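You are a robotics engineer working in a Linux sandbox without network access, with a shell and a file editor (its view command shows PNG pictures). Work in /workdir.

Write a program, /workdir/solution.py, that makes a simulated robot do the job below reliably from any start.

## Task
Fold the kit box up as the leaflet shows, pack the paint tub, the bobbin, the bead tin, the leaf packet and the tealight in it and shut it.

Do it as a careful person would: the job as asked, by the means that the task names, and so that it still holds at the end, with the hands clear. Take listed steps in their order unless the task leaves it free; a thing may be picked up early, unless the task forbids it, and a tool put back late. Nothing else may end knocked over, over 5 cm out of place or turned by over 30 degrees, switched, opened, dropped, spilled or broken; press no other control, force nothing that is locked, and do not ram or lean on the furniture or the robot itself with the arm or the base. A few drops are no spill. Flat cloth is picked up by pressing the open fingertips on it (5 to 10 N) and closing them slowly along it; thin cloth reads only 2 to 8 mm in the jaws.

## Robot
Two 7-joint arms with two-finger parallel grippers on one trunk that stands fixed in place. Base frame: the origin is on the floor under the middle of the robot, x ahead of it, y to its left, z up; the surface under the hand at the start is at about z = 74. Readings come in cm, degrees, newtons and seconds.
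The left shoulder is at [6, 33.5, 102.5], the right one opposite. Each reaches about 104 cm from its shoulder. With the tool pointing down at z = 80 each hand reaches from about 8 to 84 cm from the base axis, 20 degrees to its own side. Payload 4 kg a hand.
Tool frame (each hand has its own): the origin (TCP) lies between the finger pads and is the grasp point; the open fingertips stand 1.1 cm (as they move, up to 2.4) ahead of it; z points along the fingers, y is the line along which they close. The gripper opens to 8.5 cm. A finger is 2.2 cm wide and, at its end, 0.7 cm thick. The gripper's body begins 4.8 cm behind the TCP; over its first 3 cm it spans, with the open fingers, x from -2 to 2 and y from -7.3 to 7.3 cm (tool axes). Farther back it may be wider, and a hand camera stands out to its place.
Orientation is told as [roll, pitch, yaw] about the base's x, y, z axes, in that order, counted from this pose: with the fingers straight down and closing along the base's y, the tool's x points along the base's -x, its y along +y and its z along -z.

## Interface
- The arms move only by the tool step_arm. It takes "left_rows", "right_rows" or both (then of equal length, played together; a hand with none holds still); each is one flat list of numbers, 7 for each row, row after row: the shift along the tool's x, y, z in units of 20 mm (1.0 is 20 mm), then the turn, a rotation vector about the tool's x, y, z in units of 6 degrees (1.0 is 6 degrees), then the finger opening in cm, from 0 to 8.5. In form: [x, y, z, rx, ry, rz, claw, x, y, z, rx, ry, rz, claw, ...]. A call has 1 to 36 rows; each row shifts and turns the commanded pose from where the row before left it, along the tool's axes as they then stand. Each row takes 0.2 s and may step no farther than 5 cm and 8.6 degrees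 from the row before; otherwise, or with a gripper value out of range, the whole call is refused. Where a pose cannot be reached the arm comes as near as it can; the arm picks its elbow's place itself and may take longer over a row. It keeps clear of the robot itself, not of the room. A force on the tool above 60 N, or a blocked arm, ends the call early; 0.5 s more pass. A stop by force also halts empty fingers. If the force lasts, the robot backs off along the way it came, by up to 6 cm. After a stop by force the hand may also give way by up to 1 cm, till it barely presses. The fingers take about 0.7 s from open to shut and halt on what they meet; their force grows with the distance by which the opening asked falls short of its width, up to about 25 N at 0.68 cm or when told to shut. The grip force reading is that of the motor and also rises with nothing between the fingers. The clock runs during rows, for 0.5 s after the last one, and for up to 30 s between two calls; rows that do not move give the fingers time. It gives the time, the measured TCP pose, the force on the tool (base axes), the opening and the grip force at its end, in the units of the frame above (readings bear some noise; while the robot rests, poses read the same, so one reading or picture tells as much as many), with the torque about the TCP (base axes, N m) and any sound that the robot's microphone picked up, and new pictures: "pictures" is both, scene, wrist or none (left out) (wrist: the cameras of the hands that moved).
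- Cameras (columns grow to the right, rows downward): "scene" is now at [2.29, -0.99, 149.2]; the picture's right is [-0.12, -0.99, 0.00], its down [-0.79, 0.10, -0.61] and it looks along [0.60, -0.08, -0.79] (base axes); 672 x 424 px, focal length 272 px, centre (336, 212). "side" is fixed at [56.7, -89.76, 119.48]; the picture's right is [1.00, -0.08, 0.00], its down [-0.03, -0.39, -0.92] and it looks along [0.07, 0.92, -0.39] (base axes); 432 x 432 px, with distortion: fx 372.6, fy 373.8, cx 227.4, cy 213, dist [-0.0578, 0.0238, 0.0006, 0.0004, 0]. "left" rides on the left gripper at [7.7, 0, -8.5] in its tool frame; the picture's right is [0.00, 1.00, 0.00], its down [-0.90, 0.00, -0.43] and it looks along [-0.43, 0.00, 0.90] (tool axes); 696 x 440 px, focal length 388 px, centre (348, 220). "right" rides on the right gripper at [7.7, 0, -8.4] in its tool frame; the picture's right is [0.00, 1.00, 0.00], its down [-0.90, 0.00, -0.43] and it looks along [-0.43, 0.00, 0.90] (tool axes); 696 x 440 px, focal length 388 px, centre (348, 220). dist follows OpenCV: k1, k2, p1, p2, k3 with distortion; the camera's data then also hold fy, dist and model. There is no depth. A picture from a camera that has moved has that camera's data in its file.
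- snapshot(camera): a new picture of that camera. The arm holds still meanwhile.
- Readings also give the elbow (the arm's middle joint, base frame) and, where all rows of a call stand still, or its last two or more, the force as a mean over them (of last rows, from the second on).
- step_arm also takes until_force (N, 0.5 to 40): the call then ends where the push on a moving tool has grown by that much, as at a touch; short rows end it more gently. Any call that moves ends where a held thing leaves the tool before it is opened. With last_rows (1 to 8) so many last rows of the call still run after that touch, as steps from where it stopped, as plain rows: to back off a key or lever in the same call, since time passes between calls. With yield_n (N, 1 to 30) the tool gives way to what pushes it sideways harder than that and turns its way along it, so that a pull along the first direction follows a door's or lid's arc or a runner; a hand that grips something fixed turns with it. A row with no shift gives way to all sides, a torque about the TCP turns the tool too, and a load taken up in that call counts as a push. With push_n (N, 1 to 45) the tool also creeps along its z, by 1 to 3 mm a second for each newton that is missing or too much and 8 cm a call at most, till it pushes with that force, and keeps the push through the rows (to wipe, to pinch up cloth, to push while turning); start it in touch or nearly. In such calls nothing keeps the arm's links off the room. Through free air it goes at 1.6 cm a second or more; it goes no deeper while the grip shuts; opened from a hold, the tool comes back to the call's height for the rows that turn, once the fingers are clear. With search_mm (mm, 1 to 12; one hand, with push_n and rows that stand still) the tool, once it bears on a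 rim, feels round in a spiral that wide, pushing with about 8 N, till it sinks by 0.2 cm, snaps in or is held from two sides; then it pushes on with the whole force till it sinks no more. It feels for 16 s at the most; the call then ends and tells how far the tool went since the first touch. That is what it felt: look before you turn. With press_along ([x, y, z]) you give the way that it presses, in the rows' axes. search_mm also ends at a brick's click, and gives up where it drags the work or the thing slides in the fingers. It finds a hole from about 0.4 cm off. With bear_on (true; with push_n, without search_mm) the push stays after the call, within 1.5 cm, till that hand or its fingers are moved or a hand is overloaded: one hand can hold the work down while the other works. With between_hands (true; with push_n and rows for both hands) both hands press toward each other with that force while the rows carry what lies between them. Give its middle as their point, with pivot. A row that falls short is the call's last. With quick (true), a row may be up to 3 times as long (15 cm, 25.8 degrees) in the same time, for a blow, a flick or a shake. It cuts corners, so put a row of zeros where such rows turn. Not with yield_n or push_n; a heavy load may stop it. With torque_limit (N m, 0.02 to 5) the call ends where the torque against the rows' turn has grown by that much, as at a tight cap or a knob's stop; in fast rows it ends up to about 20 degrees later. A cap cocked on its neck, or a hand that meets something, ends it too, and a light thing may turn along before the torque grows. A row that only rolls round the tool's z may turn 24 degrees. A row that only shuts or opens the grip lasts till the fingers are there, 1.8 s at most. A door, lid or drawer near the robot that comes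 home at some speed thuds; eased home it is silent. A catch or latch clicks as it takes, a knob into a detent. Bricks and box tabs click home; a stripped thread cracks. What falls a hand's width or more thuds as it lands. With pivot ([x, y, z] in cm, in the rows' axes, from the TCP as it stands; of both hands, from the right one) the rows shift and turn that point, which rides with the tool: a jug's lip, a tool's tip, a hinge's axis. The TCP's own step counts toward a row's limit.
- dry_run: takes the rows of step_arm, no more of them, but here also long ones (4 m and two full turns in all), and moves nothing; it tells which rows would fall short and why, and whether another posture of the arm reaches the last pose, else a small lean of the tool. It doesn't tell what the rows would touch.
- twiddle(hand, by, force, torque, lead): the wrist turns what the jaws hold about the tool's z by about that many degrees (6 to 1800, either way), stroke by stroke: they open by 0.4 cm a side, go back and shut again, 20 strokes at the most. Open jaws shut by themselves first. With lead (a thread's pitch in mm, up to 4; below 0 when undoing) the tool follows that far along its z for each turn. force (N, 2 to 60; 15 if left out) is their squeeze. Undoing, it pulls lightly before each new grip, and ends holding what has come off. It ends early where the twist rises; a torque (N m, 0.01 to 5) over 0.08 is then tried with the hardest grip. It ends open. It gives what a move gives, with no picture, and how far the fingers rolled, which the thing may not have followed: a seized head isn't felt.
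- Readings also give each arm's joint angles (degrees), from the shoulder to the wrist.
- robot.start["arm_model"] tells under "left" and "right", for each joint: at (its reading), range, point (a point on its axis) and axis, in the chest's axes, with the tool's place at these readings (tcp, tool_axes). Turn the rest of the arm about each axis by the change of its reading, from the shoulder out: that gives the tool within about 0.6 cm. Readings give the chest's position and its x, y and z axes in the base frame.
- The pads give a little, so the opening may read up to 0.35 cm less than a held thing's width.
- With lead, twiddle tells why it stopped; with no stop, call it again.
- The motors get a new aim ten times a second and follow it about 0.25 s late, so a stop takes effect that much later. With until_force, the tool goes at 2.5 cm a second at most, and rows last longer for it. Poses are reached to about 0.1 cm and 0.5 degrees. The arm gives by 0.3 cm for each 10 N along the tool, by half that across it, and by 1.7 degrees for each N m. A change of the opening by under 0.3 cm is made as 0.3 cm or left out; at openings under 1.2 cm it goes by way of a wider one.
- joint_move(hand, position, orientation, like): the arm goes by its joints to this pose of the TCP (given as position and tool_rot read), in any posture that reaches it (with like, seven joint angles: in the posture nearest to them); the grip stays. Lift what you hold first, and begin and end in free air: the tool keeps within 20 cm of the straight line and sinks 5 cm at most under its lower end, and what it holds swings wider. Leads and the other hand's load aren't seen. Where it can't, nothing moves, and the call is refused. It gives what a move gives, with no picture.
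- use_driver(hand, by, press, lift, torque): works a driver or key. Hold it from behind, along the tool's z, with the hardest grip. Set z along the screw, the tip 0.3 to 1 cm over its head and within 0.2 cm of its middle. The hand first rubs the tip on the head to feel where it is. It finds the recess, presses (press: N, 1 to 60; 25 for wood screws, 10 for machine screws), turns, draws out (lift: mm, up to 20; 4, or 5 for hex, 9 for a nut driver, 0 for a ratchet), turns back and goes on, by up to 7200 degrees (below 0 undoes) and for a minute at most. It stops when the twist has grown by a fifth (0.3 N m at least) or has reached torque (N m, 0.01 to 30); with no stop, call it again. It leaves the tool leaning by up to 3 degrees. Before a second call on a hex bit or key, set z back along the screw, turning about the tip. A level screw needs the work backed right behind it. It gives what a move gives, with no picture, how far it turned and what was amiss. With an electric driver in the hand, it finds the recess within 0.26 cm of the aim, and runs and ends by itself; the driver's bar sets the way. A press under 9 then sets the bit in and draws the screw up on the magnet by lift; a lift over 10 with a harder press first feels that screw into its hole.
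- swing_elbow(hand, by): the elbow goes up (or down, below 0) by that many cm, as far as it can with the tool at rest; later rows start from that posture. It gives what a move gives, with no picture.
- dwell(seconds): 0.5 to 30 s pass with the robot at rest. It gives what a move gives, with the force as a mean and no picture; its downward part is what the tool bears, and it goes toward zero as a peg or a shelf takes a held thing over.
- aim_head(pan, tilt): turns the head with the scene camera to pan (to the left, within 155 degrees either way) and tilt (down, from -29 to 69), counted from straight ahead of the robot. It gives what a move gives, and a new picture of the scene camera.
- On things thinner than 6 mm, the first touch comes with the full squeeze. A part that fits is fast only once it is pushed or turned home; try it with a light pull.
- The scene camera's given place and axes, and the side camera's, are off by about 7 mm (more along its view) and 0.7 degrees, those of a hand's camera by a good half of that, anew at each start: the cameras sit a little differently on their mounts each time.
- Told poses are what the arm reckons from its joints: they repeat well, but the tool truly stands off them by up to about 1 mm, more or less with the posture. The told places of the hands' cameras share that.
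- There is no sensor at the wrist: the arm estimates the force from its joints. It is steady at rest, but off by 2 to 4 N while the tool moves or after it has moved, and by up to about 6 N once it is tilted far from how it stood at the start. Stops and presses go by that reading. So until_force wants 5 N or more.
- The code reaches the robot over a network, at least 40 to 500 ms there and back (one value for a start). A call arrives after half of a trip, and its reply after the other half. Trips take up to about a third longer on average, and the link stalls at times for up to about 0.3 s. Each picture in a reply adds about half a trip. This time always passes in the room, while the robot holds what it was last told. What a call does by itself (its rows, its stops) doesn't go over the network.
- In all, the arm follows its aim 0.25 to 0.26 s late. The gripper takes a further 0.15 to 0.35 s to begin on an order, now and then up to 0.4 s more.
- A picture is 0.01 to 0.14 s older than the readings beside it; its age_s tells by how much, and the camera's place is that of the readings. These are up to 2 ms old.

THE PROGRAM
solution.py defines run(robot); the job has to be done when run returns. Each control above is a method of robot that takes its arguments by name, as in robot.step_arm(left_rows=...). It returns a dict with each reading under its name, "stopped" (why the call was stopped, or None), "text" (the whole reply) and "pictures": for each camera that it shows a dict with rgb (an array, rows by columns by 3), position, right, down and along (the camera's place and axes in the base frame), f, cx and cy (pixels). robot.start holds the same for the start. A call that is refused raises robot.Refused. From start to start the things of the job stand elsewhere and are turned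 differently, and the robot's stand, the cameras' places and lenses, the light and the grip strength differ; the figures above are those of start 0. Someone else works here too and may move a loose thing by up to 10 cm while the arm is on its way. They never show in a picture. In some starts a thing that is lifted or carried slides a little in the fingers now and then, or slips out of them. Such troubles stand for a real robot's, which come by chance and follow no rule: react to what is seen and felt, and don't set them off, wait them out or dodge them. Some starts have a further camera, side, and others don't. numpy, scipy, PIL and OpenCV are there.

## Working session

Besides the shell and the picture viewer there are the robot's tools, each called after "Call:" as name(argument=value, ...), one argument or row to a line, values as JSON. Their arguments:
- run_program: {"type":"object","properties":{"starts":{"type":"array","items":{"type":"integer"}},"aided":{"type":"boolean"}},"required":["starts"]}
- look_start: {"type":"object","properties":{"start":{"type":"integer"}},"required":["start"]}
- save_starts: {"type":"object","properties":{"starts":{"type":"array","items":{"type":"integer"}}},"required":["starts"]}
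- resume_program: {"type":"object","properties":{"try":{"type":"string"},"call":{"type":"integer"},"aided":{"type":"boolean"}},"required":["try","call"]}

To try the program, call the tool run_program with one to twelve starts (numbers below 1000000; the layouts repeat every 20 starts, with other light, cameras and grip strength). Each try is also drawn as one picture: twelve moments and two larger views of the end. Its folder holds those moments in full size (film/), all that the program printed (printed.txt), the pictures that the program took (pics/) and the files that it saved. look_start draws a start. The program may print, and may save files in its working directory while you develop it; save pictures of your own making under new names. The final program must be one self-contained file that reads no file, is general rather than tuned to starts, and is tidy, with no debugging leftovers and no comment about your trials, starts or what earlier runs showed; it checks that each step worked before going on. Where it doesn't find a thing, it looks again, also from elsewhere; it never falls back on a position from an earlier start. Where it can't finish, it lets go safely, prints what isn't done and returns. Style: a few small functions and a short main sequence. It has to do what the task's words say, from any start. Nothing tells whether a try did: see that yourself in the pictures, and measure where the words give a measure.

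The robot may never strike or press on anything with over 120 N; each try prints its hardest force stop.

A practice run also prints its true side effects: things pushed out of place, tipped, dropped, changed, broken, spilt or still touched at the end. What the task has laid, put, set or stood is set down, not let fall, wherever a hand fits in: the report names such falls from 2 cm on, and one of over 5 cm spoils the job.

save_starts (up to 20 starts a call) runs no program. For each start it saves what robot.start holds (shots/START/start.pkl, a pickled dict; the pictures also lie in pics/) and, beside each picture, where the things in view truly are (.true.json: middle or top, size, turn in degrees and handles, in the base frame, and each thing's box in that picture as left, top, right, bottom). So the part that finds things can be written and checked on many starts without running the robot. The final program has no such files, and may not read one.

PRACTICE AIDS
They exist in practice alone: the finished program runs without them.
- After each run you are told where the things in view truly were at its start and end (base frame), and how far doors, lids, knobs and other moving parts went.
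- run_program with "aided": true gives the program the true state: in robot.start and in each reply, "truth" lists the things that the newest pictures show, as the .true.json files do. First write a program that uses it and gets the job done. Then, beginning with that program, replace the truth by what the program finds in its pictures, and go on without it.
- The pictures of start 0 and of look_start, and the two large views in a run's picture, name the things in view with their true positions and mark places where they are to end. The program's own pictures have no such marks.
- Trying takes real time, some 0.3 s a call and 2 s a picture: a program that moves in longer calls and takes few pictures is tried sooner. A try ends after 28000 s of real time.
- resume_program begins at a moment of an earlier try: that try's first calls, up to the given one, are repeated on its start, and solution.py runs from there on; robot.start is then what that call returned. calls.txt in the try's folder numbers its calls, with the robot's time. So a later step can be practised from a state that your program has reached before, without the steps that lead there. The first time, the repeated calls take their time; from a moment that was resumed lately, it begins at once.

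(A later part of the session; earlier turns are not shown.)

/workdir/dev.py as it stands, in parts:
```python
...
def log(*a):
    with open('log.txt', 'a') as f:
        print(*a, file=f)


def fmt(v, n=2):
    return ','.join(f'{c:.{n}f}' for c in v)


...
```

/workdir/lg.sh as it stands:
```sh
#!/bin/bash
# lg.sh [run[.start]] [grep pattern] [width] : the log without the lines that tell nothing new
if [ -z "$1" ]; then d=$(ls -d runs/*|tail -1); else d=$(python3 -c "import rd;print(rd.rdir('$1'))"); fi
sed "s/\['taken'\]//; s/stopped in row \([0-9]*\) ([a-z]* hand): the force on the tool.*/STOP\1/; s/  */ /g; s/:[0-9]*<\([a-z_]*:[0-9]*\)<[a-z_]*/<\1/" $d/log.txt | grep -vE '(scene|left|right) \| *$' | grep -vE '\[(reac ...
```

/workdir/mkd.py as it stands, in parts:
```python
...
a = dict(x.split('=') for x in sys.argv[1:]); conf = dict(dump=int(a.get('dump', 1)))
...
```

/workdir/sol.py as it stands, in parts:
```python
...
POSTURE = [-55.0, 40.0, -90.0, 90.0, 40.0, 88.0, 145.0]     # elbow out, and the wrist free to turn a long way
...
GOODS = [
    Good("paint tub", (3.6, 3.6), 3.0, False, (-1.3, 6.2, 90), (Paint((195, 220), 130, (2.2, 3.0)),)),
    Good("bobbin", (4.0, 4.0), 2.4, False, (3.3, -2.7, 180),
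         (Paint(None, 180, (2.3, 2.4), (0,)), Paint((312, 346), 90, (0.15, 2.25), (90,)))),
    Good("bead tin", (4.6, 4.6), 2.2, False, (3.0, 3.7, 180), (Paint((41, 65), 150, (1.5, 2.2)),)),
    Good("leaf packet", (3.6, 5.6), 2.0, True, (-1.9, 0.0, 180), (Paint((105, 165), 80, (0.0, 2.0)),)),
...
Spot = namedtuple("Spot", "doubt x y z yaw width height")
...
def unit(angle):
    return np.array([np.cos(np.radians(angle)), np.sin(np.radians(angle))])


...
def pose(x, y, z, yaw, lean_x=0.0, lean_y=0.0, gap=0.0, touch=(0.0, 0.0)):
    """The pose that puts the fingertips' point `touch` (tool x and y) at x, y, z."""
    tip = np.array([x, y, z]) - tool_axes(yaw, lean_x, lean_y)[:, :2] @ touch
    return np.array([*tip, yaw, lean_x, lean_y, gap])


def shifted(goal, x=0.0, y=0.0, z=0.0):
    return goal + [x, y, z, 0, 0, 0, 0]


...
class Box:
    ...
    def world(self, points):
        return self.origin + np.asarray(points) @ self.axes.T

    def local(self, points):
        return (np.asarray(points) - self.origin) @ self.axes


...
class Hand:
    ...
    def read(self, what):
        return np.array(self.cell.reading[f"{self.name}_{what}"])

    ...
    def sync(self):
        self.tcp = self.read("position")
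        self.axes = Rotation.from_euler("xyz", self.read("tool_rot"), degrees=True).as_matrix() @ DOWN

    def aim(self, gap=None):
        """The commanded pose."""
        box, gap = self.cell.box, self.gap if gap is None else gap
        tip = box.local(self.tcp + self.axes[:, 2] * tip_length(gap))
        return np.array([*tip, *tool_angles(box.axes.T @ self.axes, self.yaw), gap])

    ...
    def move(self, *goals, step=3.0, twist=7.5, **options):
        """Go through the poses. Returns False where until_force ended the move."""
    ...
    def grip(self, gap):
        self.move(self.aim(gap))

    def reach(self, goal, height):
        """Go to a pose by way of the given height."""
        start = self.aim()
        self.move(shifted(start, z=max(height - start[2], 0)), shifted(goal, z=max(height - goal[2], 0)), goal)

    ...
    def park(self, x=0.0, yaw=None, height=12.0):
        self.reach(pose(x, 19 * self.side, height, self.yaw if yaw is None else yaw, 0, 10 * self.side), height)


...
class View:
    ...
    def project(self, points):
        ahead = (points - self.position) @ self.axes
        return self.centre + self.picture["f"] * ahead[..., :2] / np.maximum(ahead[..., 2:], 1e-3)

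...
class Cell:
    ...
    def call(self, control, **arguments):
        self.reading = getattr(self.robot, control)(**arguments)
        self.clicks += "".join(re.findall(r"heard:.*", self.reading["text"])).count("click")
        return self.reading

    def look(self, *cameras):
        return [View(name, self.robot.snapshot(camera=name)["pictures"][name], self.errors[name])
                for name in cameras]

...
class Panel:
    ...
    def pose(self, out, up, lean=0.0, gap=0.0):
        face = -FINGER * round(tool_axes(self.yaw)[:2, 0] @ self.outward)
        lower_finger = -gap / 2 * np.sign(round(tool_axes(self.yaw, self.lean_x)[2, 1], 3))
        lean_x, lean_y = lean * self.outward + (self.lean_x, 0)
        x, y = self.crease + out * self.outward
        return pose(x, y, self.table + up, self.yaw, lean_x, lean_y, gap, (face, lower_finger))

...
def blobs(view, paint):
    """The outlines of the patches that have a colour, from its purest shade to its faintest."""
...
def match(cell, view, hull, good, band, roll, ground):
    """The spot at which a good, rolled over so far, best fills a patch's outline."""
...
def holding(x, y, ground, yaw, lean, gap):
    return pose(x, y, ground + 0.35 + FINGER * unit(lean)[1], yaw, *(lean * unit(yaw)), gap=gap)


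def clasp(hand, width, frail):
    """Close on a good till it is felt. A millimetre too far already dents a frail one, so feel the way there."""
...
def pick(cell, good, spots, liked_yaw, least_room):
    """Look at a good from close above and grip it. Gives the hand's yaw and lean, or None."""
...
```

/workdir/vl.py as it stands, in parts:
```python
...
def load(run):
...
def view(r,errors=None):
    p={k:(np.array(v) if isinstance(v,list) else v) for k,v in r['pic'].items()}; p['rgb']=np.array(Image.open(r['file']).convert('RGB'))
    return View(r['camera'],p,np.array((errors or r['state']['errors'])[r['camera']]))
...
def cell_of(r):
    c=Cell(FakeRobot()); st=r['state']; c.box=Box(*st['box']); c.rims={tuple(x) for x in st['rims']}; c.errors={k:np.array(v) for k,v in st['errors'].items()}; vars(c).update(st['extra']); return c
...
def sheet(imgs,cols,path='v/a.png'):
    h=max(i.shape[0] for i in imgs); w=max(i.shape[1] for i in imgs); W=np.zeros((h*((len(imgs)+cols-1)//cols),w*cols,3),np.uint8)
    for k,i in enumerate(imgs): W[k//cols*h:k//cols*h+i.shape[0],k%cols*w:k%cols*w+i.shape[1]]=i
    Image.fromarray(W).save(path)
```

```bash
cd /workdir && cat rc.py; python3 - <<'E'
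from vl import *
ims=[]
g=GOODS[1]
for r in load('76.26'):
    if r['camera']=='left' and r['call'] in (319,322,325,328):
        v=view(r); c=cell_of(r); p=v.project(c.box.world([4.9,12,2])).astype(int)
        im=cv2.resize(v.rgb[p[1]-55:p[1]+55,p[0]-55:p[0]+55],None,fx=4,fy=4,interpolation=cv2.INTER_NEAREST)
        for k,h in enumerate(blobs(v,g.paints[1])):
            cv2.polylines(im,[((h-p+55)*4+2).astype(np.int32)],True,(0,255,0),1)
        H=list(blobs(v,g.paints[1]))
        for d,band in ((4,(.15,2.25)),(3.8,(.2,2.2)),(3.6,(.25,2.15)),(3.8,(.3,2.1))):
            print(r['call'],d,band,[round(match(c,v,h,g._replace(size=(d,d)),band,90,0).doubt,2) for h in H])
        ims.append(im)
sheet(ims,4)
E
```

```text
"""offline reach check: wrist distance from the shoulder for all commanded rows"""
import sys,json,pickle,inspect,numpy as np, sol
from sol import *
class Fake:
    class Refused(Exception): pass
    def __init__(s): s.start=pickle.load(open('shots/9/start.pkl','rb')); s.o=dict(s.start); s.bad={}; s.rows=0
    def step_arm(s,**k):
        o=s.o=dict(s.o,stopped=None,text='heard: click, click')
        for n,side in (('left',1),('right',-1)):
            if n+'_rows' not in k: continue
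            p=np.array(o[n+'_position']); R=Rotation.from_euler('xyz',o[n+'_tool_rot'],degrees=True).as_matrix()@DOWN
            fr=[f for f in inspect.stack(0) if f.filename.endswith('sol.py') and f.function not in('call','move','reach','touch','park','<listcomp>')]; key=n[0]+' '+'<'.join(f'{f.function}:{f.lineno}' for f in fr[:2])
            for r in np.reshape(k[n+'_rows'],(-1,7)):
                assert np.linalg.norm(r[:3])*2<5 and np.linalg.norm(r[3:6])*6<8.6 and 0<=r[6]<=8.5,(key,r)
                p=p+R@r[:3]*2; R=R@turn(*(r[3:6]*6)); d=np.linalg.norm(p-31*R[:,2]-[6,33.5*side,102.5]); s.rows+=1
                if not 25.5<d<72.5 and abs(d-49)>abs(s.bad.get(key,49)-49): s.bad[key]=d
            o[n+'_position']=p; o[n+'_tool_rot']=Rotation.from_matrix(R@DOWN).as_euler('xyz',degrees=True); o[n+'_grip_width']=s.width if r[6]<s.width else r[6]; o[n+'_finger_force']=20*(r[6]<s.width)
        return o
    def aim_head(s,**k): return s.o
    def joint_move(s,hand,position,orientation,like): s.o=dict(s.o,text='',**{hand+'_position':np.array(position,float),hand+'_tool_rot':orientation}); return s.o
    width=1.0
def check(bx,by,board,yaw=0):
    r=Fake(); cell=Cell(r); B=Box(bx,by,yaw,74)
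    Cell.look=lambda s,*c:[]; Cell.track=lambda s,*a,**k:True; Cell.edge_angle=lambda s,h,e,lo,hi,clear=0:(np.array([e(lo,0),e(hi,.8)])[:,:,2],40 if hi==90 else 88)[1]; Cell.fit=lambda s,v,b,*a,**k:(b,99)
    sol.find_blank=lambda c:B
    def force(s):
        fr=[f.function for f in inspect.stack(0)]
        if fr[1]=='pry': return np.array([*inspect.currentframe().f_back.f_locals['panel'].outward*9,0])
        return np.array([0,0,30. if 'tuck_flap' not in fr else 0])
    Hand.force=force
    def touch(s,goal,force=5,step=.2):
        f=inspect.currentframe().f_back; fn=f.f_code.co_name
        if fn=='pry':
            p=f.f_locals['panel']; goal=p.pose(p.length,0,gap=2) if force==7 else p.pose(p.length+.7,0,gap=2)
        if fn=='survey': goal=pose(*goal[:2],CARD,*goal[3:6])
        s.move(goal); return fn in('pry','survey')
    Hand.touch=touch
    for name,val in PATCH.items(): setattr(sol,name,val)
    rel={'paint tub':(7.5,5),'bobbin':(7.5,-5),'bead tin':(0,0),'leaf packet':(-7.5,5),'tealight':(-7.5,-5.5)}; n={}
    def spot(c,g,v):
        n[g.name]=n.get(g.name,0)+1; r.width=g.size[0]
        if n[g.name]==1: return None
        return Spot(*c.box.local([*(np.array(board)+rel[g.name]),74])[:2],.9,90) if n[g.name]<=3 else Spot(*g.place[:2],.25,0)
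    sol.spot_good=spot
    for st in STEPS:
        try: st(cell)
        except Trouble as e: print('   TROUBLE',st.__name__,e)
    print((bx,by),r.rows,{k:round(float(v),1) for k,v in r.bad.items()})
PATCH={}
if __name__=='__main__':
    seen=set()
    for i in range(20):
        T={}
        for cam in('scene','left'): T.update({t['name']:t for t in json.load(open(f'shots/{i}/pics/000_{cam}.true.json'))['things']})
        c=tuple(T['kit box']['centre'][:2])
        if c not in seen: seen.add(c); print(i,end=' '); check(*c,T['bead tin']['centre'][:2])
319 4 (0.15, 2.25) [np.float64(0.4), np.float64(0.37), np.float64(0.36), np.float64(0.35)]
319 3.8 (0.2, 2.2) [np.float64(0.29), np.float64(0.26), np.float64(0.25), np.float64(0.25)]
319 3.6 (0.25, 2.15) [np.float64(0.19), np.float64(0.17), np.float64(0.16), np.float64(0.16)]
319 3.8 (0.3, 2.1) [np.float64(0.23), np.float64(0.21), np.float64(0.2), np.float64(0.2)]
322 4 (0.15, 2.25) [np.float64(0.5), np.float64(0.41), np.float64(0.36), np.float64(0.33)]
322 3.8 (0.2, 2.2) [np.float64(0.39), np.float64(0.29), np.float64(0.25), np.float64(0.22)]
322 3.6 (0.25, 2.15) [np.float64(0.28), np.float64(0.2), np.float64(0.16), np.float64(0.15)]
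322 3.8 (0.3, 2.1) [np.float64(0.32), np.float64(0.23), np.float64(0.18), np.float64(0.16)]
325 4 (0.15, 2.25) [np.float64(0.51), np.float64(0.41), np.float64(0.37), np.float64(0.36)]
325 3.8 (0.2, 2.2) [np.float64(0.41), np.float64(0.32), np.float64(0.28), np.float64(0.28)]
325 3.6 (0.25, 2.15) [np.float64(0.32), np.float64(0.24), np.float64(0.19), np.float64(0.18)]
325 3.8 (0.3, 2.1) [np.float64(0.35), np.float64(0.26), np.float64(0.22), np.float64(0.21)]
328 4 (0.15, 2.25) [np.float64(0.55), np.float64(0.46), np.float64(0.41), np.float64(0.38)]
328 3.8 (0.2, 2.2) [np.float64(0.42), np.float64(0.34), np.float64(0.28), np.float64(0.25)]
328 3.6 (0.25, 2.15) [np.float64(0.3), np.float64(0.21), np.float64(0.17), np.float64(0.15)]
328 3.8 (0.3, 2.1) [np.float64(0.36), np.float64(0.28), np.float64(0.22), np.float64(0.2)]
```

View /workdir/v/a.png

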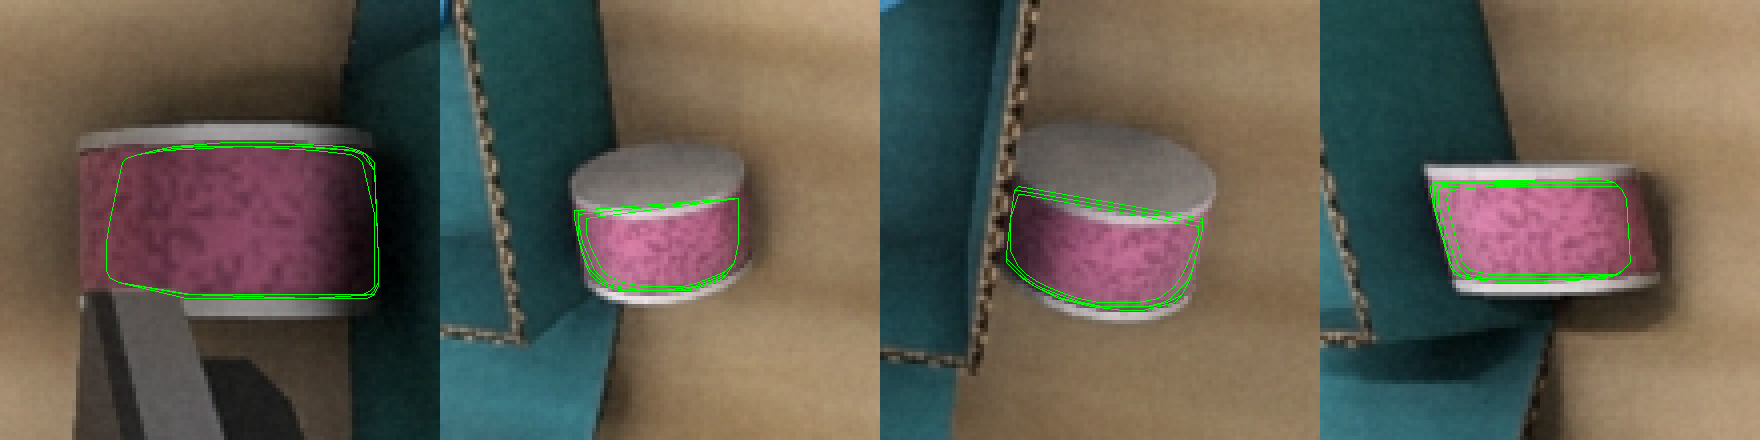

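```bash
cd /workdir && sed -i 's/(0.15, 2.25), (90,)/(0.3, 2.1), (90,)/' sol.py && python3 - <<'E'
s=open('rc.py').read()
s=s.replace("Cell.look=lambda s,*c:[];","Cell.look=lambda s,*c:[None]; sol.lid_gapes=lambda c:c.left.reach(pose(-4, 12, 16, 270, 0, 30, gap=6), 12);")
s=s.replace("if n[g.name]==1: return None","if n[g.name]==1: return []")
s=s.replace("return Spot(*c.box.local([*(np.array(board)+rel[g.name]),74])[:2],.9,90) if n[g.name]<=3 else Spot(*g.place[:2],.25,0)","y=90 if np.ptp(g.size) else None\n        return [Spot(0,*c.box.local([*(np.array(board)+rel[g.name]),74])[:2],.9,y,g.size[0],g.height) if n[g.name]<=3 else Spot(0,*g.place[:2],.25,y and 0,g.size[0],g.height)]")
s=s.replace("sol.spot_good=spot","sol.sightings=spot")
open('rc.py','w').write(s)
E
python3 rc.py; ./mkd.py from=76.26:318
```

```text
0 (57.5, -23.0) 2480 {'l fold_ear_pair:564<fold_ears:577': 72.6}
1 (52.5, -13.0) 2463 {}
2 (47.5, -18.0) 2454 {}
3 (52.5, -8.0) 2466 {}
5 (57.5, -13.0) 2483 {}
6 (47.5, -28.0) 2466 {'l angle:468<fold:510': 72.6, 'l fold_lid_edges:755': 72.6}
8 (52.5, -23.0) 2466 {}
9 (52.5, -18.0) 2463 {}
10 (52.5, -28.0) 2475 {'l angle:468<fold:510': 72.6, 'l fold_lid_edges:755': 72.6}
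12 (42.5, -8.0) 2450 {}
14 (42.5, -13.0) 2450 {}
19 (47.5, -23.0) 2457 {}
resume 076_start26 call 318
```

Call:
resume_program(
  try="076_start26",
  call=318,
  aided=true,
)

```text
start 26: the program ran to its end; ended at 959 s after 107 calls; force stops 0; side effects: none; picture: runs/079_start26/film.png
truly, at the start (base frame, cm): kit box middle [47.5, -28.0, 74.1], turned -90.0 degrees; paint tub middle [56.4, 6.3, 76.4], turned -94.0 degrees; kit box inside top [47.7, -28.0, 74.3], turned -90.0 degrees; bobbin middle [55.8, -3.7, 76.1], turned -94.0 degrees; bead tin middle [48.6, 1.7, 76.0], turned -94.0 degrees; leaf packet middle [41.4, 7.2, 75.9], turned -94.0 degrees; tealight middle [40.8, -3.3, 76.4], turned -94.0 degrees; kit box right side middle [47.5, -40.1, 74.1], turned to 0.0 degrees (shut 90.0, open 0.0); kit box right back ear middle [57.1, -40.1, 74.1], turned to 0.0 degrees (shut 90.0, open 0.0); goods work board middle [48.6, 1.7, 74.4], turned -94.0 degrees; kit box back wall middle [57.2, -28.0, 74.1], turned to -0.0 degrees (shut 90.0, open 0.0); kit box right lid wing middle [66.6, -39.0, 74.1], turned to 0.0 degrees (shut 90.0, open 0.0); kit box right front ear middle [37.8, -40.1, 74.1], turned to -0.0 degrees (shut 90.0, open 0.0); kit box front wall middle [37.9, -28.0, 74.1], turned to -0.0 degrees (shut 90.0, open 0.0); kit box lid middle [66.3, -28.0, 74.1], turned to 0.0 degrees (shut 90.0, open 0.0); kit box wall top middle [35.1, -28.0, 74.1], turned to -0.0 degrees (shut 90.0, open 0.0)
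truly, at the end (base frame, cm): kit box middle [45.5, -29.1, 74.1], turned -90.0 degrees; paint tub middle [44.2, -22.9, 75.8], turned -94.0 degrees; kit box inside top [45.7, -29.1, 74.3], turned -90.0 degrees; bobbin middle [48.6, -31.5, 76.3], turned -2.0 degrees; bead tin middle [48.2, -25.4, 75.4], turned -94.0 degrees; leaf packet middle [43.5, -29.1, 75.3], turned -180.0 degrees; tealight middle [44.6, -35.1, 75.8], turned -94.0 degrees; kit box left lid wing middle [46.0, -19.9, 77.1], turned to 88.7 degrees (shut 90.0, open 0.0); kit box left side middle [45.5, -19.4, 76.6], turned to 89.4 degrees (shut 90.0, open 0.0); kit box left front ear middle [38.7, -22.3, 76.6], turned to 89.6 degrees (shut 90.0, open 0.0); kit box wall top middle [38.7, -29.1, 79.1], turned to 87.0 degrees (shut 90.0, open 0.0); kit box lid middle [46.2, -29.1, 78.9], turned to 93.4 degrees (shut 90.0, open 0.0); kit box left back ear middle [52.4, -22.2, 76.6], turned to 89.5 degrees (shut 90.0, open 0.0); kit box right lid wing middle [46.0, -38.3, 77.1], turned to 88.8 degrees (shut 90.0, open 0.0); kit box right side middle [45.5, -38.8, 76.6], turned to 89.4 degrees (shut 90.0, open 0.0); kit box lid flap middle [39.5, -29.1, 76.8], turned to 84.9 degrees (shut 90.0, open 0.0)
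truly, parts that move: kit box right side turns from 90 (shut) to 0 (open) degrees: 0 at the start, 0 to 148.5 on the way, 89.4 at the end; kit box right back ear turns from 90 (shut) to 0 (open) degrees: 0 at the start, -34.8 to 164.3 on the way, 88.2 at the end; kit box back wall turns from 90 (shut) to 0 (open) degrees: -0 at the start, -0.1 to 90.5 on the way, 35.2 at the end; kit box right lid wing turns from 90 (shut) to 0 (open) degrees: 0 at the start, 0 to 155.6 on the way, 88.8 at the end; kit box right front ear turns from 90 (shut) to 0 (open) degrees: -0 at the start, -34.9 to 162.6 on the way, 89.6 at the end; kit box front wall turns from 90 (shut) to 0 (open) degrees: -0 at the start, -0 to 90.8 on the way, 89.5 at the end; kit box lid turns from 90 (shut) to 0 (open) degrees: 0 at the start, -1 to 93.4 on the way, 93.4 at the end; kit box wall top turns from 90 (shut) to 0 (open) degrees: -0 at the start, -0 to 98.2 on the way, 87 at the end
```

```bash
cd /workdir && ./lg.sh "" . 150 | head -90
```

```text
==== pack_goods (after call 318) 
#319 755s [reach<park:217] R(7.95,-18.96,15.93) F(-1,2,2) | LS=89 RS=89 LFE=90 LBE=89 RBE=88 WT=81 LW=89 RW=90 box(0.17,-0.04) y-0.0 
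#322 763s [reach<find_good:851] L(-0.03,27.95,21.91) F(-0,2,2) g8.0 | RFE=90 BW=35 LID=-1 FL=57 
#327 770s [reach<pick:911] L(5.00,11.92,8.75) F(1,4,2) g6.47 | IW=98 
#329 772s [pick:920<pack_goods:947] L(4.92,11.91,5.36) F(1,1,1) g4.6 | 
#330 775s [touch<pick:921] L(4.84,11.85,1.30) F(0,3,0) g4.6 | FW=90 
#331 776s [grip<clasp:900] L(4.86,11.73,1.15) F(0,3,0) g2.42 f17.7 | 
#332 778s [carry:930<pack_goods:949] L(4.83,11.86,7.39) F(-1,3,-1) g2.42 f18.1 | 
#333 782s [carry:930<pack_goods:949] L(3.37,11.88,7.36) F(1,1,0) g2.42 f17.6 | 
#334 785s [carry:930<pack_goods:949] L(3.34,-2.64,7.22) F(-1,2,1) g2.42 f17.7 | 
#335 788s [touch<carry:933] L(3.24,-2.74,1.41) F(-0,2,4) g2.42 f17.7 | 
#336 790s [grip<carry:934] L(3.22,-2.71,1.26) F(0,2,0) g3.0 | 
#337 792s [pack_goods:950] L(3.24,-2.65,11.04) F(1,2,1) g3.0 | 
#341 799s [pick:920<pack_goods:947] L(3.37,30.74,4.03) F(0,3,2) g6.79 | 
#342 801s [touch<pick:921] L(3.37,30.74,1.82) F(1,3,1) g6.79 | 
#343 802s [grip<clasp:900] L(3.42,30.73,1.36) F(1,3,1) g4.6 f16.7 | 
#344 804s [carry:930<pack_goods:949] L(3.35,30.78,6.99) F(-1,1,0) g4.6 f17.2 | 
#345 806s [carry:930<pack_goods:949] L(3.06,16.93,6.82) F(0,1,1) g4.6 f16.7 | 
#346 808s [carry:930<pack_goods:949] L(3.07,3.81,6.99) F(-0,0,0) g4.6 f16.8 | 
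#347 812s [touch<carry:933] L(2.90,3.69,0.81) F(0,2,0) g4.6 f17.3 | 
#348 813s [grip<carry:934] L(2.91,3.67,0.88) F(1,2,0) g5.23 | 
#349 815s [pack_goods:950] L(2.97,3.69,11.02) F(1,2,-1) g5.23 | 
#353 822s [pick:920<pack_goods:947] L(-3.82,36.27,3.76) F(1,3,1) g5.85 | 
#354 824s [touch<pick:921] L(-3.84,36.29,1.80) F(-1,1,1) g5.85 | 
#355 826s [grip<clasp:900] L(-3.79,36.27,1.45) F(-2,1,1) g3.59 f0.7 | 
#356 827s [grip<clasp:903] L(-3.79,36.27,1.52) F(-2,1,1) g4.1 | 
#357 829s [grip<clasp:900] L(-3.79,36.28,1.45) F(-2,2,1) g3.59 f2.4 | 
#358 830s [carry:930<pack_goods:949] L(-3.91,36.32,6.91) F(0,2,-0) g3.59 f2.6 | 
#359 834s [carry:930<pack_goods:949] L(-1.85,17.01,6.86) F(-1,3,1) g3.59 f2.4 | 
#360 837s [carry:930<pack_goods:949] L(-1.80,-0.00,6.92) F(0,2,-0) g3.59 f2.6 | 
#361 840s [touch<carry:933] L(-1.84,-0.03,0.86) F(1,2,2) g3.59 f2.3 | 
#362 842s [grip<carry:934] L(-1.86,-0.02,0.80) F(-1,1,-1) g4.17 | 
#363 844s [pack_goods:950] L(-1.85,0.06,11.11) F(0,2,1) g4.17 | 
#367 851s [pick:920<pack_goods:947] L(-4.51,25.70,5.12) F(0,1,1) g6.08 | 
#368 854s [touch<pick:921] L(-4.47,25.80,2.14) F(-0,2,1) g6.08 | 
#369 855s [grip<clasp:900] L(-4.48,25.64,1.74) F(0,2,1) g3.74 | 
#370 857s [grip<clasp:903] L(-4.48,25.67,1.82) F(-0,2,1) g4.37 | 
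#371 858s [grip<clasp:900] L(-4.47,25.64,1.74) F(0,2,1) g3.74 | 
#372 859s [grip<clasp:903] L(-4.48,25.67,1.82) F(0,2,1) g4.37 | 
#373 861s [grip<clasp:900] L(-4.48,25.64,1.74) F(-0,2,1) g3.74 | 
#374 862s [grip<clasp:903] L(-4.48,25.67,1.82) F(-0,2,1) g4.37 | 
#375 863s [grip<clasp:900] L(-4.48,25.64,1.74) F(-0,2,1) g3.74 | 
#376 864s [grip<clasp:903] L(-4.48,25.67,1.82) F(0,2,1) g4.37 | 
#377 866s [grip<clasp:900] L(-4.48,25.64,1.74) F(0,2,1) g3.74 | 
#378 867s [grip<clasp:903] L(-4.48,25.67,1.82) F(0,2,1) g4.37 | 
#379 869s [grip<clasp:900] L(-4.47,25.64,1.74) F(0,2,1) g3.74 f2.2 | 
#380 870s [carry:930<pack_goods:949] L(-4.61,25.72,7.20) F(-1,4,1) g3.74 f2.2 | 
#381 872s [carry:930<pack_goods:949] L(-0.66,17.05,7.14) F(-0,2,-0) g3.74 f2.3 | 
#382 875s [carry:930<pack_goods:949] L(-0.61,-6.08,7.21) F(-1,2,-0) g3.74 f1.7 | 
#383 879s [touch<carry:933] L(-0.78,-6.13,1.13) F(-0,2,2) g3.74 f2.1 | 
#384 880s [grip<carry:934] L(-0.81,-6.03,1.13) F(0,2,1) g4.45 | 
#385 882s [pack_goods:950] L(-0.73,-6.03,11.12) F(1,3,1) g4.45 | 
==== shut_box (after call 392) LS=89 RS=89 LFE=90 LBE=89 RBE=88 WT=81 LW=89 RW=90 RFE=90 BW=35 LID=-1 FL=57 IW=98 FW=90
#397 897s [reach<held_down:422] L(-7.50,8.23,6.14) F(-1,3,0) | box(0.22,-0.07) y-0.2 
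#398 900s [press<held_down:423] L(-7.34,8.35,5.33) e(0.2,-0.1,-0.6) F(-2,6,22) | LFE=91 RFE=91 FW=90 WT=84 IW=96 
#402 904s [reach<push_lid_over:974] R(25.40,-14.04,4.90) F(1,3,-0) o(-2,6,22) | box(0.20,-0.03) y0.2 
#403 906s [push_lid_over:975<shut_box:1009] R(25.27,0.03,4.74) F(-0,2,0) o(-2,5,21) | 
#404 914s [push_lid_over:976<shut_box:1009] R(4.67,1.04,15.74) e(6.1,-3.5,4.7) F(1,2,-1) o(-2,5,22) | LID=19 
#405 918s [push_lid_over:976<shut_box:1009] R(-1.52,4.46,11.03) F(1,2,0) o(-2,5,22) | LBE=90 LID=59 
#406 922s [push_lid_over:978<shut_box:1009] R(-1.55,4.50,10.99) F(-1,1,2) o(-2,5,22) | LID=58 
#407 924s [tuck_flap:986<shut_box:1010] R(-4.23,4.46,10.49) F(0,1,1) g5.03 o(-1,5,22) | LID=62 
#408 927s [tuck_flap:987<shut_box:1010] R(-2.48,4.46,8.26) F(-5,2,2) g5.07 f2.4 o(-2,5,21) | LID=72 FL=101 
#409 928s [tuck_flap:989<shut_box:1010] R(-2.54,4.46,7.68) F(-3,0,3) g5.11 f2.0 o(-1,5,21) | LID=74 FL=103 
#410 930s [tuck_flap:989<shut_box:1010] R(-2.53,4.47,7.20) F(-5,2,5) g4.99 f3.5 o(-1,5,21) | LID=77 FL=110 
#411 931s [tuck_flap:989<shut_box:1010] R(-2.84,4.46,6.68) F(-4,1,5) g4.99 f4.2 o(-1,5,21) | LID=80 FL=105 
#412 933s [tuck_flap:989<shut_box:1010] R(-2.95,4.48,6.37) F(-2,3,4) g4.99 f5.3 o(-1,5,21) | LID=82 FL=103 
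#413 934s [tuck_flap:989<shut_box:1010] R(-4.11,4.52,6.00) F(1,2,2) g4.06 f0.9 o(-2,5,21) | WT=85 IW=94 FL=96 stopped in row 3 (right hand): the held 
#414 935s [tuck_flap:989<shut_box:1010] R(-4.13,4.48,6.15) F(0,2,0) g5.03 o(-2,5,21) | LID=86 FL=92 
#415 937s [tuck_flap:989<shut_box:1010] R(-4.13,4.52,5.44) F(1,2,3) g5.03 o(-1,5,21) | LFE=90 WT=87 IW=94 LID=93 FL=85 
#417 941s [release<held_down:431] L(-7.64,8.45,10.03) e(-0.2,0.1,-1.3) F(0,3,0) | FW=90 
#418 943s [reach<park:217] L(-7.37,19.03,12.04) F(0,3,2) | RFE=90 
#425 0s [lid_gapes:999<shut_box:1012] left | box(0.11,-0.03) y-0.1 
==== done (after call 425) LS=89 RS=89 LFE=90 LBE=90 RBE=88 WT=87 LW=89 RW=90 RFE=90 BW=35 LID=93 FL=85 IW=94 FW=90
runs/079_start26 425 958.9 s snapshot 15:10:13
```

```bash
cd /workdir && cat > x/p10.py <<'E'

def tip(cell, good, yaw=53):
    hand = cell.left
    s = find_good(cell, good)
    at = lambda z, lean, gap: pose(s.x, s.y, z, yaw, *(lean * unit(yaw)), gap=gap)
    if s.yaw is not None: yaw = s.yaw % 180
    w = s.width
    if good.name == 'leaf packet': yaw, w = (yaw + 90) % 180, 5.6
    hand.reach(at(8, -25, w + 2.2), 11); hand.move(at(s.z + 1.2, -25, w + 2.2), step=1)
    clasp(hand, w, good.frail)
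    hand.move(at(6, -25, hand.gap), at(6, 62, hand.gap), step=1.5, twist=5)
    hand.move(at(s.z + good.size[0] / 2 + 0.2, 62, hand.gap), step=0.5, until_force=6)
    hand.grip(w + 2); hand.move(at(12, 62, w + 2), at(14, 0, w + 2))

def prepare(cell):
    hand = cell.left; tub = GOODS[0]
    cell.right.park(8, -180, 16)
    spots = {tub: find_good(cell, tub)}
    moved = tub._replace(place=(11, 27, 90)); spots = {moved: spots[tub]}
    yaw, lean = pick(cell, moved, spots, 90, -5)
    s = spots[moved]
    hand.move(holding(s.x, s.y, 7, yaw, 0, hand.gap), holding(11, 33, 7, yaw, 0, hand.gap), holding(11, 33, 0.9, yaw, 0, hand.gap), step=1.5)
    hand.grip(5); hand.move(shifted(hand.aim(), z=9))
    for k in (4, 2, 3, 0): tip(cell, GOODS[k])
    cell.look('scene')
    log('TRUTH', [(n, cell.box.local(t['centre']).round(1).tolist(), t['tilt'], t['yaw']) for n, t in cell.robot.T.items() if n in [g.name for g in GOODS]])

_fg = find_good
def find_good(cell, good):
    s = _fg(cell, good); t = cell.robot.T[good.name]
    log('FOUND', good.name, fmt(s[:4]), s[4:], 'true', fmt(cell.box.local(t['centre'])), t['tilt'], t['yaw']); return s
TEST = [prepare, pack_goods, shut_box]
E
./mkd.py from=76.26:318 test=x/p10.py
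```

```text
resume 076_start26 call 318
```

Call:
resume_program(
  try="076_start26",
  call=318,
  aided=true,
)

```text
start 26: the program ran to its end; ended at 869 s after 53 calls; force stops 0; side effects: none; picture: runs/080_start26/film.png
truly, at the start (base frame, cm): kit box middle [47.5, -28.0, 74.1], turned -90.0 degrees; paint tub middle [56.4, 6.3, 76.4], turned -94.0 degrees; kit box inside top [47.7, -28.0, 74.3], turned -90.0 degrees; bobbin middle [55.8, -3.7, 76.1], turned -94.0 degrees; bead tin middle [48.6, 1.7, 76.0], turned -94.0 degrees; leaf packet middle [41.4, 7.2, 75.9], turned -94.0 degrees; tealight middle [40.8, -3.3, 76.4], turned -94.0 degrees; kit box right side middle [47.5, -40.1, 74.1], turned to 0.0 degrees (shut 90.0, open 0.0); kit box right back ear middle [57.1, -40.1, 74.1], turned to 0.0 degrees (shut 90.0, open 0.0); goods work board middle [48.6, 1.7, 74.4], turned -94.0 degrees; kit box back wall middle [57.2, -28.0, 74.1], turned to -0.0 degrees (shut 90.0, open 0.0); kit box right lid wing middle [66.6, -39.0, 74.1], turned to 0.0 degrees (shut 90.0, open 0.0); kit box right front ear middle [37.8, -40.1, 74.1], turned to -0.0 degrees (shut 90.0, open 0.0); kit box front wall middle [37.9, -28.0, 74.1], turned to -0.0 degrees (shut 90.0, open 0.0); kit box lid middle [66.3, -28.0, 74.1], turned to 0.0 degrees (shut 90.0, open 0.0); kit box wall top middle [35.1, -28.0, 74.1], turned to -0.0 degrees (shut 90.0, open 0.0)
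truly, at the end (base frame, cm): kit box middle [45.5, -29.1, 74.1], turned -90.0 degrees; paint tub middle [56.3, 4.0, 76.4], turned -95.0 degrees; kit box inside top [45.7, -29.1, 74.3], turned -90.0 degrees; bobbin middle [50.2, -17.1, 76.0], turned -90.0 degrees; bead tin middle [48.4, 2.5, 77.2], turned -45.0 degrees; leaf packet middle [41.1, 7.2, 76.7], turned -93.0 degrees; tealight middle [40.5, -2.3, 76.8], turned -27.0 degrees; kit box right lid wing middle [61.4, -38.3, 82.4], turned to 89.5 degrees (shut 90.0, open 0.0); goods work board middle [48.6, 1.7, 74.4], turned -94.0 degrees; kit box right back ear middle [52.4, -36.0, 76.7], turned to 88.2 degrees (shut 90.0, open 0.0); kit box right side middle [45.5, -38.8, 76.6], turned to 88.8 degrees (shut 90.0, open 0.0); kit box lid middle [62.2, -29.1, 80.7], turned to -1.0 degrees (shut 90.0, open 0.0); kit box lid flap middle [67.6, -29.1, 86.5], turned to 57.3 degrees (shut 90.0, open 0.0); kit box back wall middle [54.7, -29.1, 75.6], turned to 35.2 degrees (shut 90.0, open 0.0); kit box left side middle [45.5, -19.3, 76.6], turned to 88.8 degrees (shut 90.0, open 0.0); kit box wall top middle [38.7, -29.0, 79.1], turned to 81.4 degrees (shut 90.0, open 0.0)
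truly, parts that move: kit box right side turns from 90 (shut) to 0 (open) degrees: 0 at the start, 0 to 88.8 on the way, 88.8 at the end; kit box right back ear turns from 90 (shut) to 0 (open) degrees: 0 at the start, 0 to 88.2 on the way, 88.2 at the end; kit box back wall turns from 90 (shut) to 0 (open) degrees: -0 at the start, -0 to 35.2 on the way, 35.2 at the end; kit box right lid wing turns from 90 (shut) to 0 (open) degrees: 0 at the start, 0 to 89.5 on the way, 89.5 at the end; kit box right front ear turns from 90 (shut) to 0 (open) degrees: -0 at the start, -0 to -0 on the way, -0 at the end; kit box front wall turns from 90 (shut) to 0 (open) degrees: -0 at the start, -0 to 89.5 on the way, 89.5 at the end; kit box lid turns from 90 (shut) to 0 (open) degrees: 0 at the start, -1 to 0 on the way, -1 at the end; kit box wall top turns from 90 (shut) to 0 (open) degrees: -0 at the start, -0 to 81.4 on the way, 81.4 at the end
TROUBLE prepare the left hand could not move on: out of reach
```

```bash
cd /workdir && ./lg.sh "" 'FOUND|TRUTH|TROUBLE|====|touch<|STOP|stopped' 330 | head -90
```

```text
==== prepare (after call 318) 
FOUND paint tub 0.20,-0.88,6.31,0.25 (None, 3.6, 3.0) true -1.23,6.16,1.80 0 -94.0
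#324 765s [touch<pick:921] L(-1.14,6.24,1.04) F(-0,2,4) g5.85 f0.3 | 
FOUND tealight 0.02,-4.50,25.75,0.90 (None, 3.8, 3.0) true -4.52,25.76,2.40 0 -94.0
FOUND bead tin 0.02,3.18,30.69,0.90 (None, 4.6, 2.2) true 3.29,30.75,2.00 0 -94.0
FOUND leaf packet 0.08,-3.84,36.20,0.90 (267, 3.6, 2.0) true -3.91,36.26,1.90 0 -94.0
TROUBLE the left hand could not move on: out of reach
==== trouble (after call 371) LS=89 RS=89 LBE=89 RBE=88 WT=81 IW=98 LW=89 RW=90 FW=90 BW=35 LID=-1 FL=57 LFE=90
runs/080_start26 371 868.9 s step_arm 15:14:39
```

```bash
cd /workdir && python3 - <<'E'
s=open('x/p10.py').read()
s=s.replace("    for k in (4, 2, 3, 0): tip(cell, GOODS[k])\n","""    for k in (4, 2, 3, 0):
        try: tip(cell, GOODS[k], 53 if k else 75)
        except Trouble as e:
            log('PREP', e); hand.grip(8); a = hand.aim(); hand.move(pose(a[0] - 5, a[1], 14, a[3], gap=8))
""")
open('x/p10.py','w').write(s)
E
./mkd.py from=76.26:318 test=x/p10.py
```

```text
resume 076_start26 call 318
```

Call:
resume_program(
  try="076_start26",
  call=318,
  aided=true,
)

```text
start 26: the program ran to its end; ended at 880 s after 61 calls; force stops 0; side effects: none; picture: runs/081_start26/film.png
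truly, at the start (base frame, cm): kit box middle [47.5, -28.0, 74.1], turned -90.0 degrees; paint tub middle [56.4, 6.3, 76.4], turned -94.0 degrees; kit box inside top [47.7, -28.0, 74.3], turned -90.0 degrees; bobbin middle [55.8, -3.7, 76.1], turned -94.0 degrees; bead tin middle [48.6, 1.7, 76.0], turned -94.0 degrees; leaf packet middle [41.4, 7.2, 75.9], turned -94.0 degrees; tealight middle [40.8, -3.3, 76.4], turned -94.0 degrees; kit box right side middle [47.5, -40.1, 74.1], turned to 0.0 degrees (shut 90.0, open 0.0); kit box right back ear middle [57.1, -40.1, 74.1], turned to 0.0 degrees (shut 90.0, open 0.0); goods work board middle [48.6, 1.7, 74.4], turned -94.0 degrees; kit box back wall middle [57.2, -28.0, 74.1], turned to -0.0 degrees (shut 90.0, open 0.0); kit box right lid wing middle [66.6, -39.0, 74.1], turned to 0.0 degrees (shut 90.0, open 0.0); kit box right front ear middle [37.8, -40.1, 74.1], turned to -0.0 degrees (shut 90.0, open 0.0); kit box front wall middle [37.9, -28.0, 74.1], turned to -0.0 degrees (shut 90.0, open 0.0); kit box lid middle [66.3, -28.0, 74.1], turned to 0.0 degrees (shut 90.0, open 0.0); kit box wall top middle [35.1, -28.0, 74.1], turned to -0.0 degrees (shut 90.0, open 0.0)
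truly, at the end (base frame, cm): kit box middle [45.5, -29.1, 74.1], turned -90.0 degrees; paint tub middle [56.2, 4.0, 76.4], turned -94.0 degrees; kit box inside top [45.7, -29.1, 74.3], turned -90.0 degrees; bobbin middle [50.2, -17.1, 76.0], turned -90.0 degrees; bead tin middle [48.6, 2.5, 77.2], turned -44.0 degrees; leaf packet middle [41.1, 7.2, 76.7], turned -92.0 degrees; tealight middle [40.6, -2.2, 76.8], turned -31.0 degrees; kit box right lid wing middle [61.4, -38.3, 82.4], turned to 89.5 degrees (shut 90.0, open 0.0); goods work board middle [48.6, 1.7, 74.4], turned -94.0 degrees; kit box right back ear middle [52.4, -36.0, 76.7], turned to 88.2 degrees (shut 90.0, open 0.0); kit box right side middle [45.5, -38.8, 76.6], turned to 88.8 degrees (shut 90.0, open 0.0); kit box lid middle [62.2, -29.1, 80.7], turned to -1.0 degrees (shut 90.0, open 0.0); kit box lid flap middle [67.6, -29.1, 86.5], turned to 57.3 degrees (shut 90.0, open 0.0); kit box back wall middle [54.7, -29.1, 75.6], turned to 35.2 degrees (shut 90.0, open 0.0); kit box left side middle [45.5, -19.4, 76.6], turned to 88.8 degrees (shut 90.0, open 0.0); kit box wall top middle [38.6, -29.0, 79.1], turned to 81.4 degrees (shut 90.0, open 0.0)
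truly, parts that move: kit box right side turns from 90 (shut) to 0 (open) degrees: 0 at the start, 0 to 88.8 on the way, 88.8 at the end; kit box right back ear turns from 90 (shut) to 0 (open) degrees: 0 at the start, 0 to 88.2 on the way, 88.2 at the end; kit box back wall turns from 90 (shut) to 0 (open) degrees: -0 at the start, -0 to 35.2 on the way, 35.2 at the end; kit box right lid wing turns from 90 (shut) to 0 (open) degrees: 0 at the start, 0 to 89.5 on the way, 89.5 at the end; kit box right front ear turns from 90 (shut) to 0 (open) degrees: -0 at the start, -0 to -0 on the way, -0 at the end; kit box front wall turns from 90 (shut) to 0 (open) degrees: -0 at the start, -0 to 89.5 on the way, 89.5 at the end; kit box lid turns from 90 (shut) to 0 (open) degrees: 0 at the start, -1 to 0 on the way, -1 at the end; kit box wall top turns from 90 (shut) to 0 (open) degrees: -0 at the start, -0 to 81.4 on the way, 81.4 at the end
TROUBLE pack_goods the left hand could not move on: out of reach
```

```bash
cd /workdir && ./lg.sh "" 'FOUND|TRUTH|TROUBLE|====|touch<|STOP|stopped|PREP' 330 | head -90
```

```text
==== prepare (after call 318) 
FOUND paint tub 0.20,-0.89,6.32,0.25 (None, 3.6, 3.0) true -1.23,6.16,1.80 0 -94.0
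#324 765s [touch<pick:921] L(-1.06,6.30,1.04) F(-1,2,2) g5.85 | 
FOUND tealight 0.02,-4.50,25.74,0.90 (None, 3.8, 3.0) true -4.52,25.76,2.40 0 -94.0
FOUND bead tin 0.01,3.18,30.72,0.90 (None, 4.6, 2.2) true 3.29,30.75,2.00 0 -94.0
FOUND leaf packet 0.08,-3.83,36.20,0.90 (267, 3.6, 2.0) true -3.91,36.26,1.90 0 -94.0
PREP the left hand could not move on: out of reach
TRUTH [('paint tub', [10.9, 33.1, 2.4], 0, -94.0), ('bobbin', [4.9, 12.0, 2.0], 90, -90.0), ('bead tin', [3.3, 31.6, 3.2], 87, -44.0), ('leaf packet', [-4.2, 36.3, 2.7], 90, -92.0), ('tealight', [-4.7, 26.9, 2.8], 91, -31.0)]
==== pack_goods (after call 373) LS=89 RS=89 LBE=89 RBE=88 WT=81 IW=98 LW=89 RW=90 FW=90 BW=35 LID=-1 FL=57 LFE=90
TROUBLE the left hand could not move on: out of reach
==== trouble (after call 379) LS=89 RS=89 LBE=89 RBE=88 WT=81 IW=98 LW=89 RW=90 FW=90 BW=35 LID=-1 FL=57 LFE=90
runs/081_start26 379 879.4 s step_arm 15:19:29
```

```bash
cd /workdir && tail -22 runs/081_start26/log.txt | cut -c1-330
```

```text
#363 848s [grip:197<clasp:903<tip] L(-4.05,36.16,1.60) F(0,2,1) g6.08 |    
#364 849s [grip:197<clasp:900<tip] L(-4.08,36.16,1.52) F(0,2,2) g5.62 f2.4 |    
#365 856s [tip:1188<prepare:1202] L(-3.85,36.16,6.00) F(-1,2,1) g5.62 f2.3 |    
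#366 858s [tip:1189<prepare:1202] L(-3.77,36.25,2.83) F(-2,2,2) g5.62 f2.5 |    
#367 860s [grip:197<tip:1190<prepare] L(-4.28,36.27,3.10) F(-2,3,1) g7.64 |    
#368 864s [tip:1190<prepare:1202] L(-3.83,36.17,14.10) F(-0,3,0) g7.64 |    
#369 0s [find_good:852<find_good:1210<tip] left |    ['taken']
#370 869s [reach:202<find_good:851<find_good] L(-1.91,31.97,18.27) e(-1.9,3.8,-3.7) F(1,1,2) g8.07 |    ['left hand out of reach, approached as far as the arm can: row 15 (row 15: joint 6, 7 at its end (1 is at the shoulder); short by 0.3 cm and 3.0 degrees)']
PREP the left hand could not move on: out of reach
#371 870s [grip:197<prepare:1204] L(-1.92,31.96,18.29) F(1,2,2) g8.07 |    
#372 872s [prepare:1204] L(-6.90,31.99,13.95) F(1,1,2) g8.03 |    
#373 0s [prepare:1205] scene |    ['taken']
TRUTH [('paint tub', [10.9, 33.1, 2.4], 0, -94.0), ('bobbin', [4.9, 12.0, 2.0], 90, -90.0), ('bead tin', [3.3, 31.6, 3.2], 87, -44.0), ('leaf packet', [-4.2, 36.3, 2.7], 90, -92.0), ('tealight', [-4.7, 26.9, 2.8], 91, -31.0)]
==== pack_goods (after call 373) LS=89 RS=89 LBE=89 RBE=88 WT=81 IW=98 LW=89 RW=90 FW=90 BW=35 LID=-1 FL=57 LFE=90
#374 874s [reach:202<park:217<pack_goods] R(8.00,-19.02,15.98) F(-0,3,1) |    
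#375 0s [find_good:852<find_good:1210<pack_goods] left |    ['taken']
#376 876s [reach:202<find_good:851<find_good] L(-6.28,31.53,14.84) e(-6.3,3.2,-7.1) F(0,2,1) g8.03 |    ['left hand out of reach, approached as far as the arm can: row 3 (row 3: joint 6, 7 at its end (1 is at the shoulder); short by 0.5 cm and 3.0 degrees)']
TROUBLE the left hand could not move on: out of reach
#377 0s [] scene |    ['taken']
#378 878s [let_go:1028] L(-6.45,31.58,18.01) F(0,2,0) g8.07 |    
#379 879s [let_go:1028] R(7.96,-18.99,17.99) F(0,4,-0) |    
==== trouble (after call 379) LS=89 RS=89 LBE=89 RBE=88 WT=81 IW=98 LW=89 RW=90 FW=90 BW=35 LID=-1 FL=57 LFE=90
```

```bash
cd /workdir && python3 - <<'E'
s=open('x/p10.py').read()
s=s.replace("at(14, 0, w + 2))\n","""at(14, 0, w + 2))
    cell.call('joint_move', hand='left', position=[45, 10, 100], orientation=[0, 0, 0], like=POSTURE); hand.sync(); hand.yaw = 0
""")
open('x/p10.py','w').write(s)
E
./mkd.py from=76.26:318 test=x/p10.py
```

```text
resume 076_start26 call 318
```

Call:
resume_program(
  try="076_start26",
  call=318,
  aided=true,
)

```text
start 26: the program ran to its end; ended at 1236 s after 237 calls; force stops 0; side effects: none; picture: runs/082_start26/film.png
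truly, at the start (base frame, cm): kit box middle [47.5, -28.0, 74.1], turned -90.0 degrees; paint tub middle [56.4, 6.3, 76.4], turned -94.0 degrees; kit box inside top [47.7, -28.0, 74.3], turned -90.0 degrees; bobbin middle [55.8, -3.7, 76.1], turned -94.0 degrees; bead tin middle [48.6, 1.7, 76.0], turned -94.0 degrees; leaf packet middle [41.4, 7.2, 75.9], turned -94.0 degrees; tealight middle [40.8, -3.3, 76.4], turned -94.0 degrees; kit box right side middle [47.5, -40.1, 74.1], turned to 0.0 degrees (shut 90.0, open 0.0); kit box right back ear middle [57.1, -40.1, 74.1], turned to 0.0 degrees (shut 90.0, open 0.0); goods work board middle [48.6, 1.7, 74.4], turned -94.0 degrees; kit box back wall middle [57.2, -28.0, 74.1], turned to -0.0 degrees (shut 90.0, open 0.0); kit box right lid wing middle [66.6, -39.0, 74.1], turned to 0.0 degrees (shut 90.0, open 0.0); kit box right front ear middle [37.8, -40.1, 74.1], turned to -0.0 degrees (shut 90.0, open 0.0); kit box front wall middle [37.9, -28.0, 74.1], turned to -0.0 degrees (shut 90.0, open 0.0); kit box lid middle [66.3, -28.0, 74.1], turned to 0.0 degrees (shut 90.0, open 0.0); kit box wall top middle [35.1, -28.0, 74.1], turned to -0.0 degrees (shut 90.0, open 0.0)
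truly, at the end (base frame, cm): kit box middle [45.5, -29.1, 74.1], turned -90.0 degrees; paint tub middle [56.0, 9.1, 76.7], turned 3.0 degrees; kit box inside top [45.7, -29.1, 74.3], turned -90.0 degrees; bobbin middle [48.6, -31.5, 76.3], turned -1.0 degrees; bead tin middle [48.1, -25.4, 76.6], turned -17.0 degrees; leaf packet middle [43.2, -29.1, 76.1], turned -180.0 degrees; tealight middle [44.7, -35.1, 76.2], turned -86.0 degrees; kit box wall top middle [38.7, -29.1, 79.1], turned to 81.5 degrees (shut 90.0, open 0.0); kit box right lid wing middle [61.4, -38.3, 82.4], turned to 89.5 degrees (shut 90.0, open 0.0); kit box inner wall middle [39.1, -29.1, 76.7], turned to 97.6 degrees (shut 90.0, open 0.0); kit box front wall middle [38.4, -29.1, 76.6], turned to 89.5 degrees (shut 90.0, open 0.0); kit box left back ear middle [52.4, -22.2, 76.7], turned to 88.7 degrees (shut 90.0, open 0.0); kit box left side middle [45.6, -19.4, 76.6], turned to 88.8 degrees (shut 90.0, open 0.0); kit box right back ear middle [52.4, -36.1, 76.7], turned to 88.2 degrees (shut 90.0, open 0.0); kit box right side middle [45.5, -38.8, 76.6], turned to 88.8 degrees (shut 90.0, open 0.0); kit box back wall middle [54.7, -29.1, 75.6], turned to 35.2 degrees (shut 90.0, open 0.0)
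truly, parts that move: kit box right side turns from 90 (shut) to 0 (open) degrees: 0 at the start, 0 to 88.8 on the way, 88.8 at the end; kit box right back ear turns from 90 (shut) to 0 (open) degrees: 0 at the start, 0 to 88.2 on the way, 88.2 at the end; kit box back wall turns from 90 (shut) to 0 (open) degrees: -0 at the start, -0 to 35.2 on the way, 35.2 at the end; kit box right lid wing turns from 90 (shut) to 0 (open) degrees: 0 at the start, 0 to 89.5 on the way, 89.5 at the end; kit box right front ear turns from 90 (shut) to 0 (open) degrees: -0 at the start, -0 to 89.6 on the way, 89.6 at the end; kit box front wall turns from 90 (shut) to 0 (open) degrees: -0 at the start, -0 to 89.5 on the way, 89.5 at the end; kit box lid turns from 90 (shut) to 0 (open) degrees: 0 at the start, -1 to 0 on the way, -1 at the end; kit box wall top turns from 90 (shut) to 0 (open) degrees: -0 at the start, -0 to 81.5 on the way, 81.5 at the end
TROUBLE pack_goods the paint tub could not be packed
```

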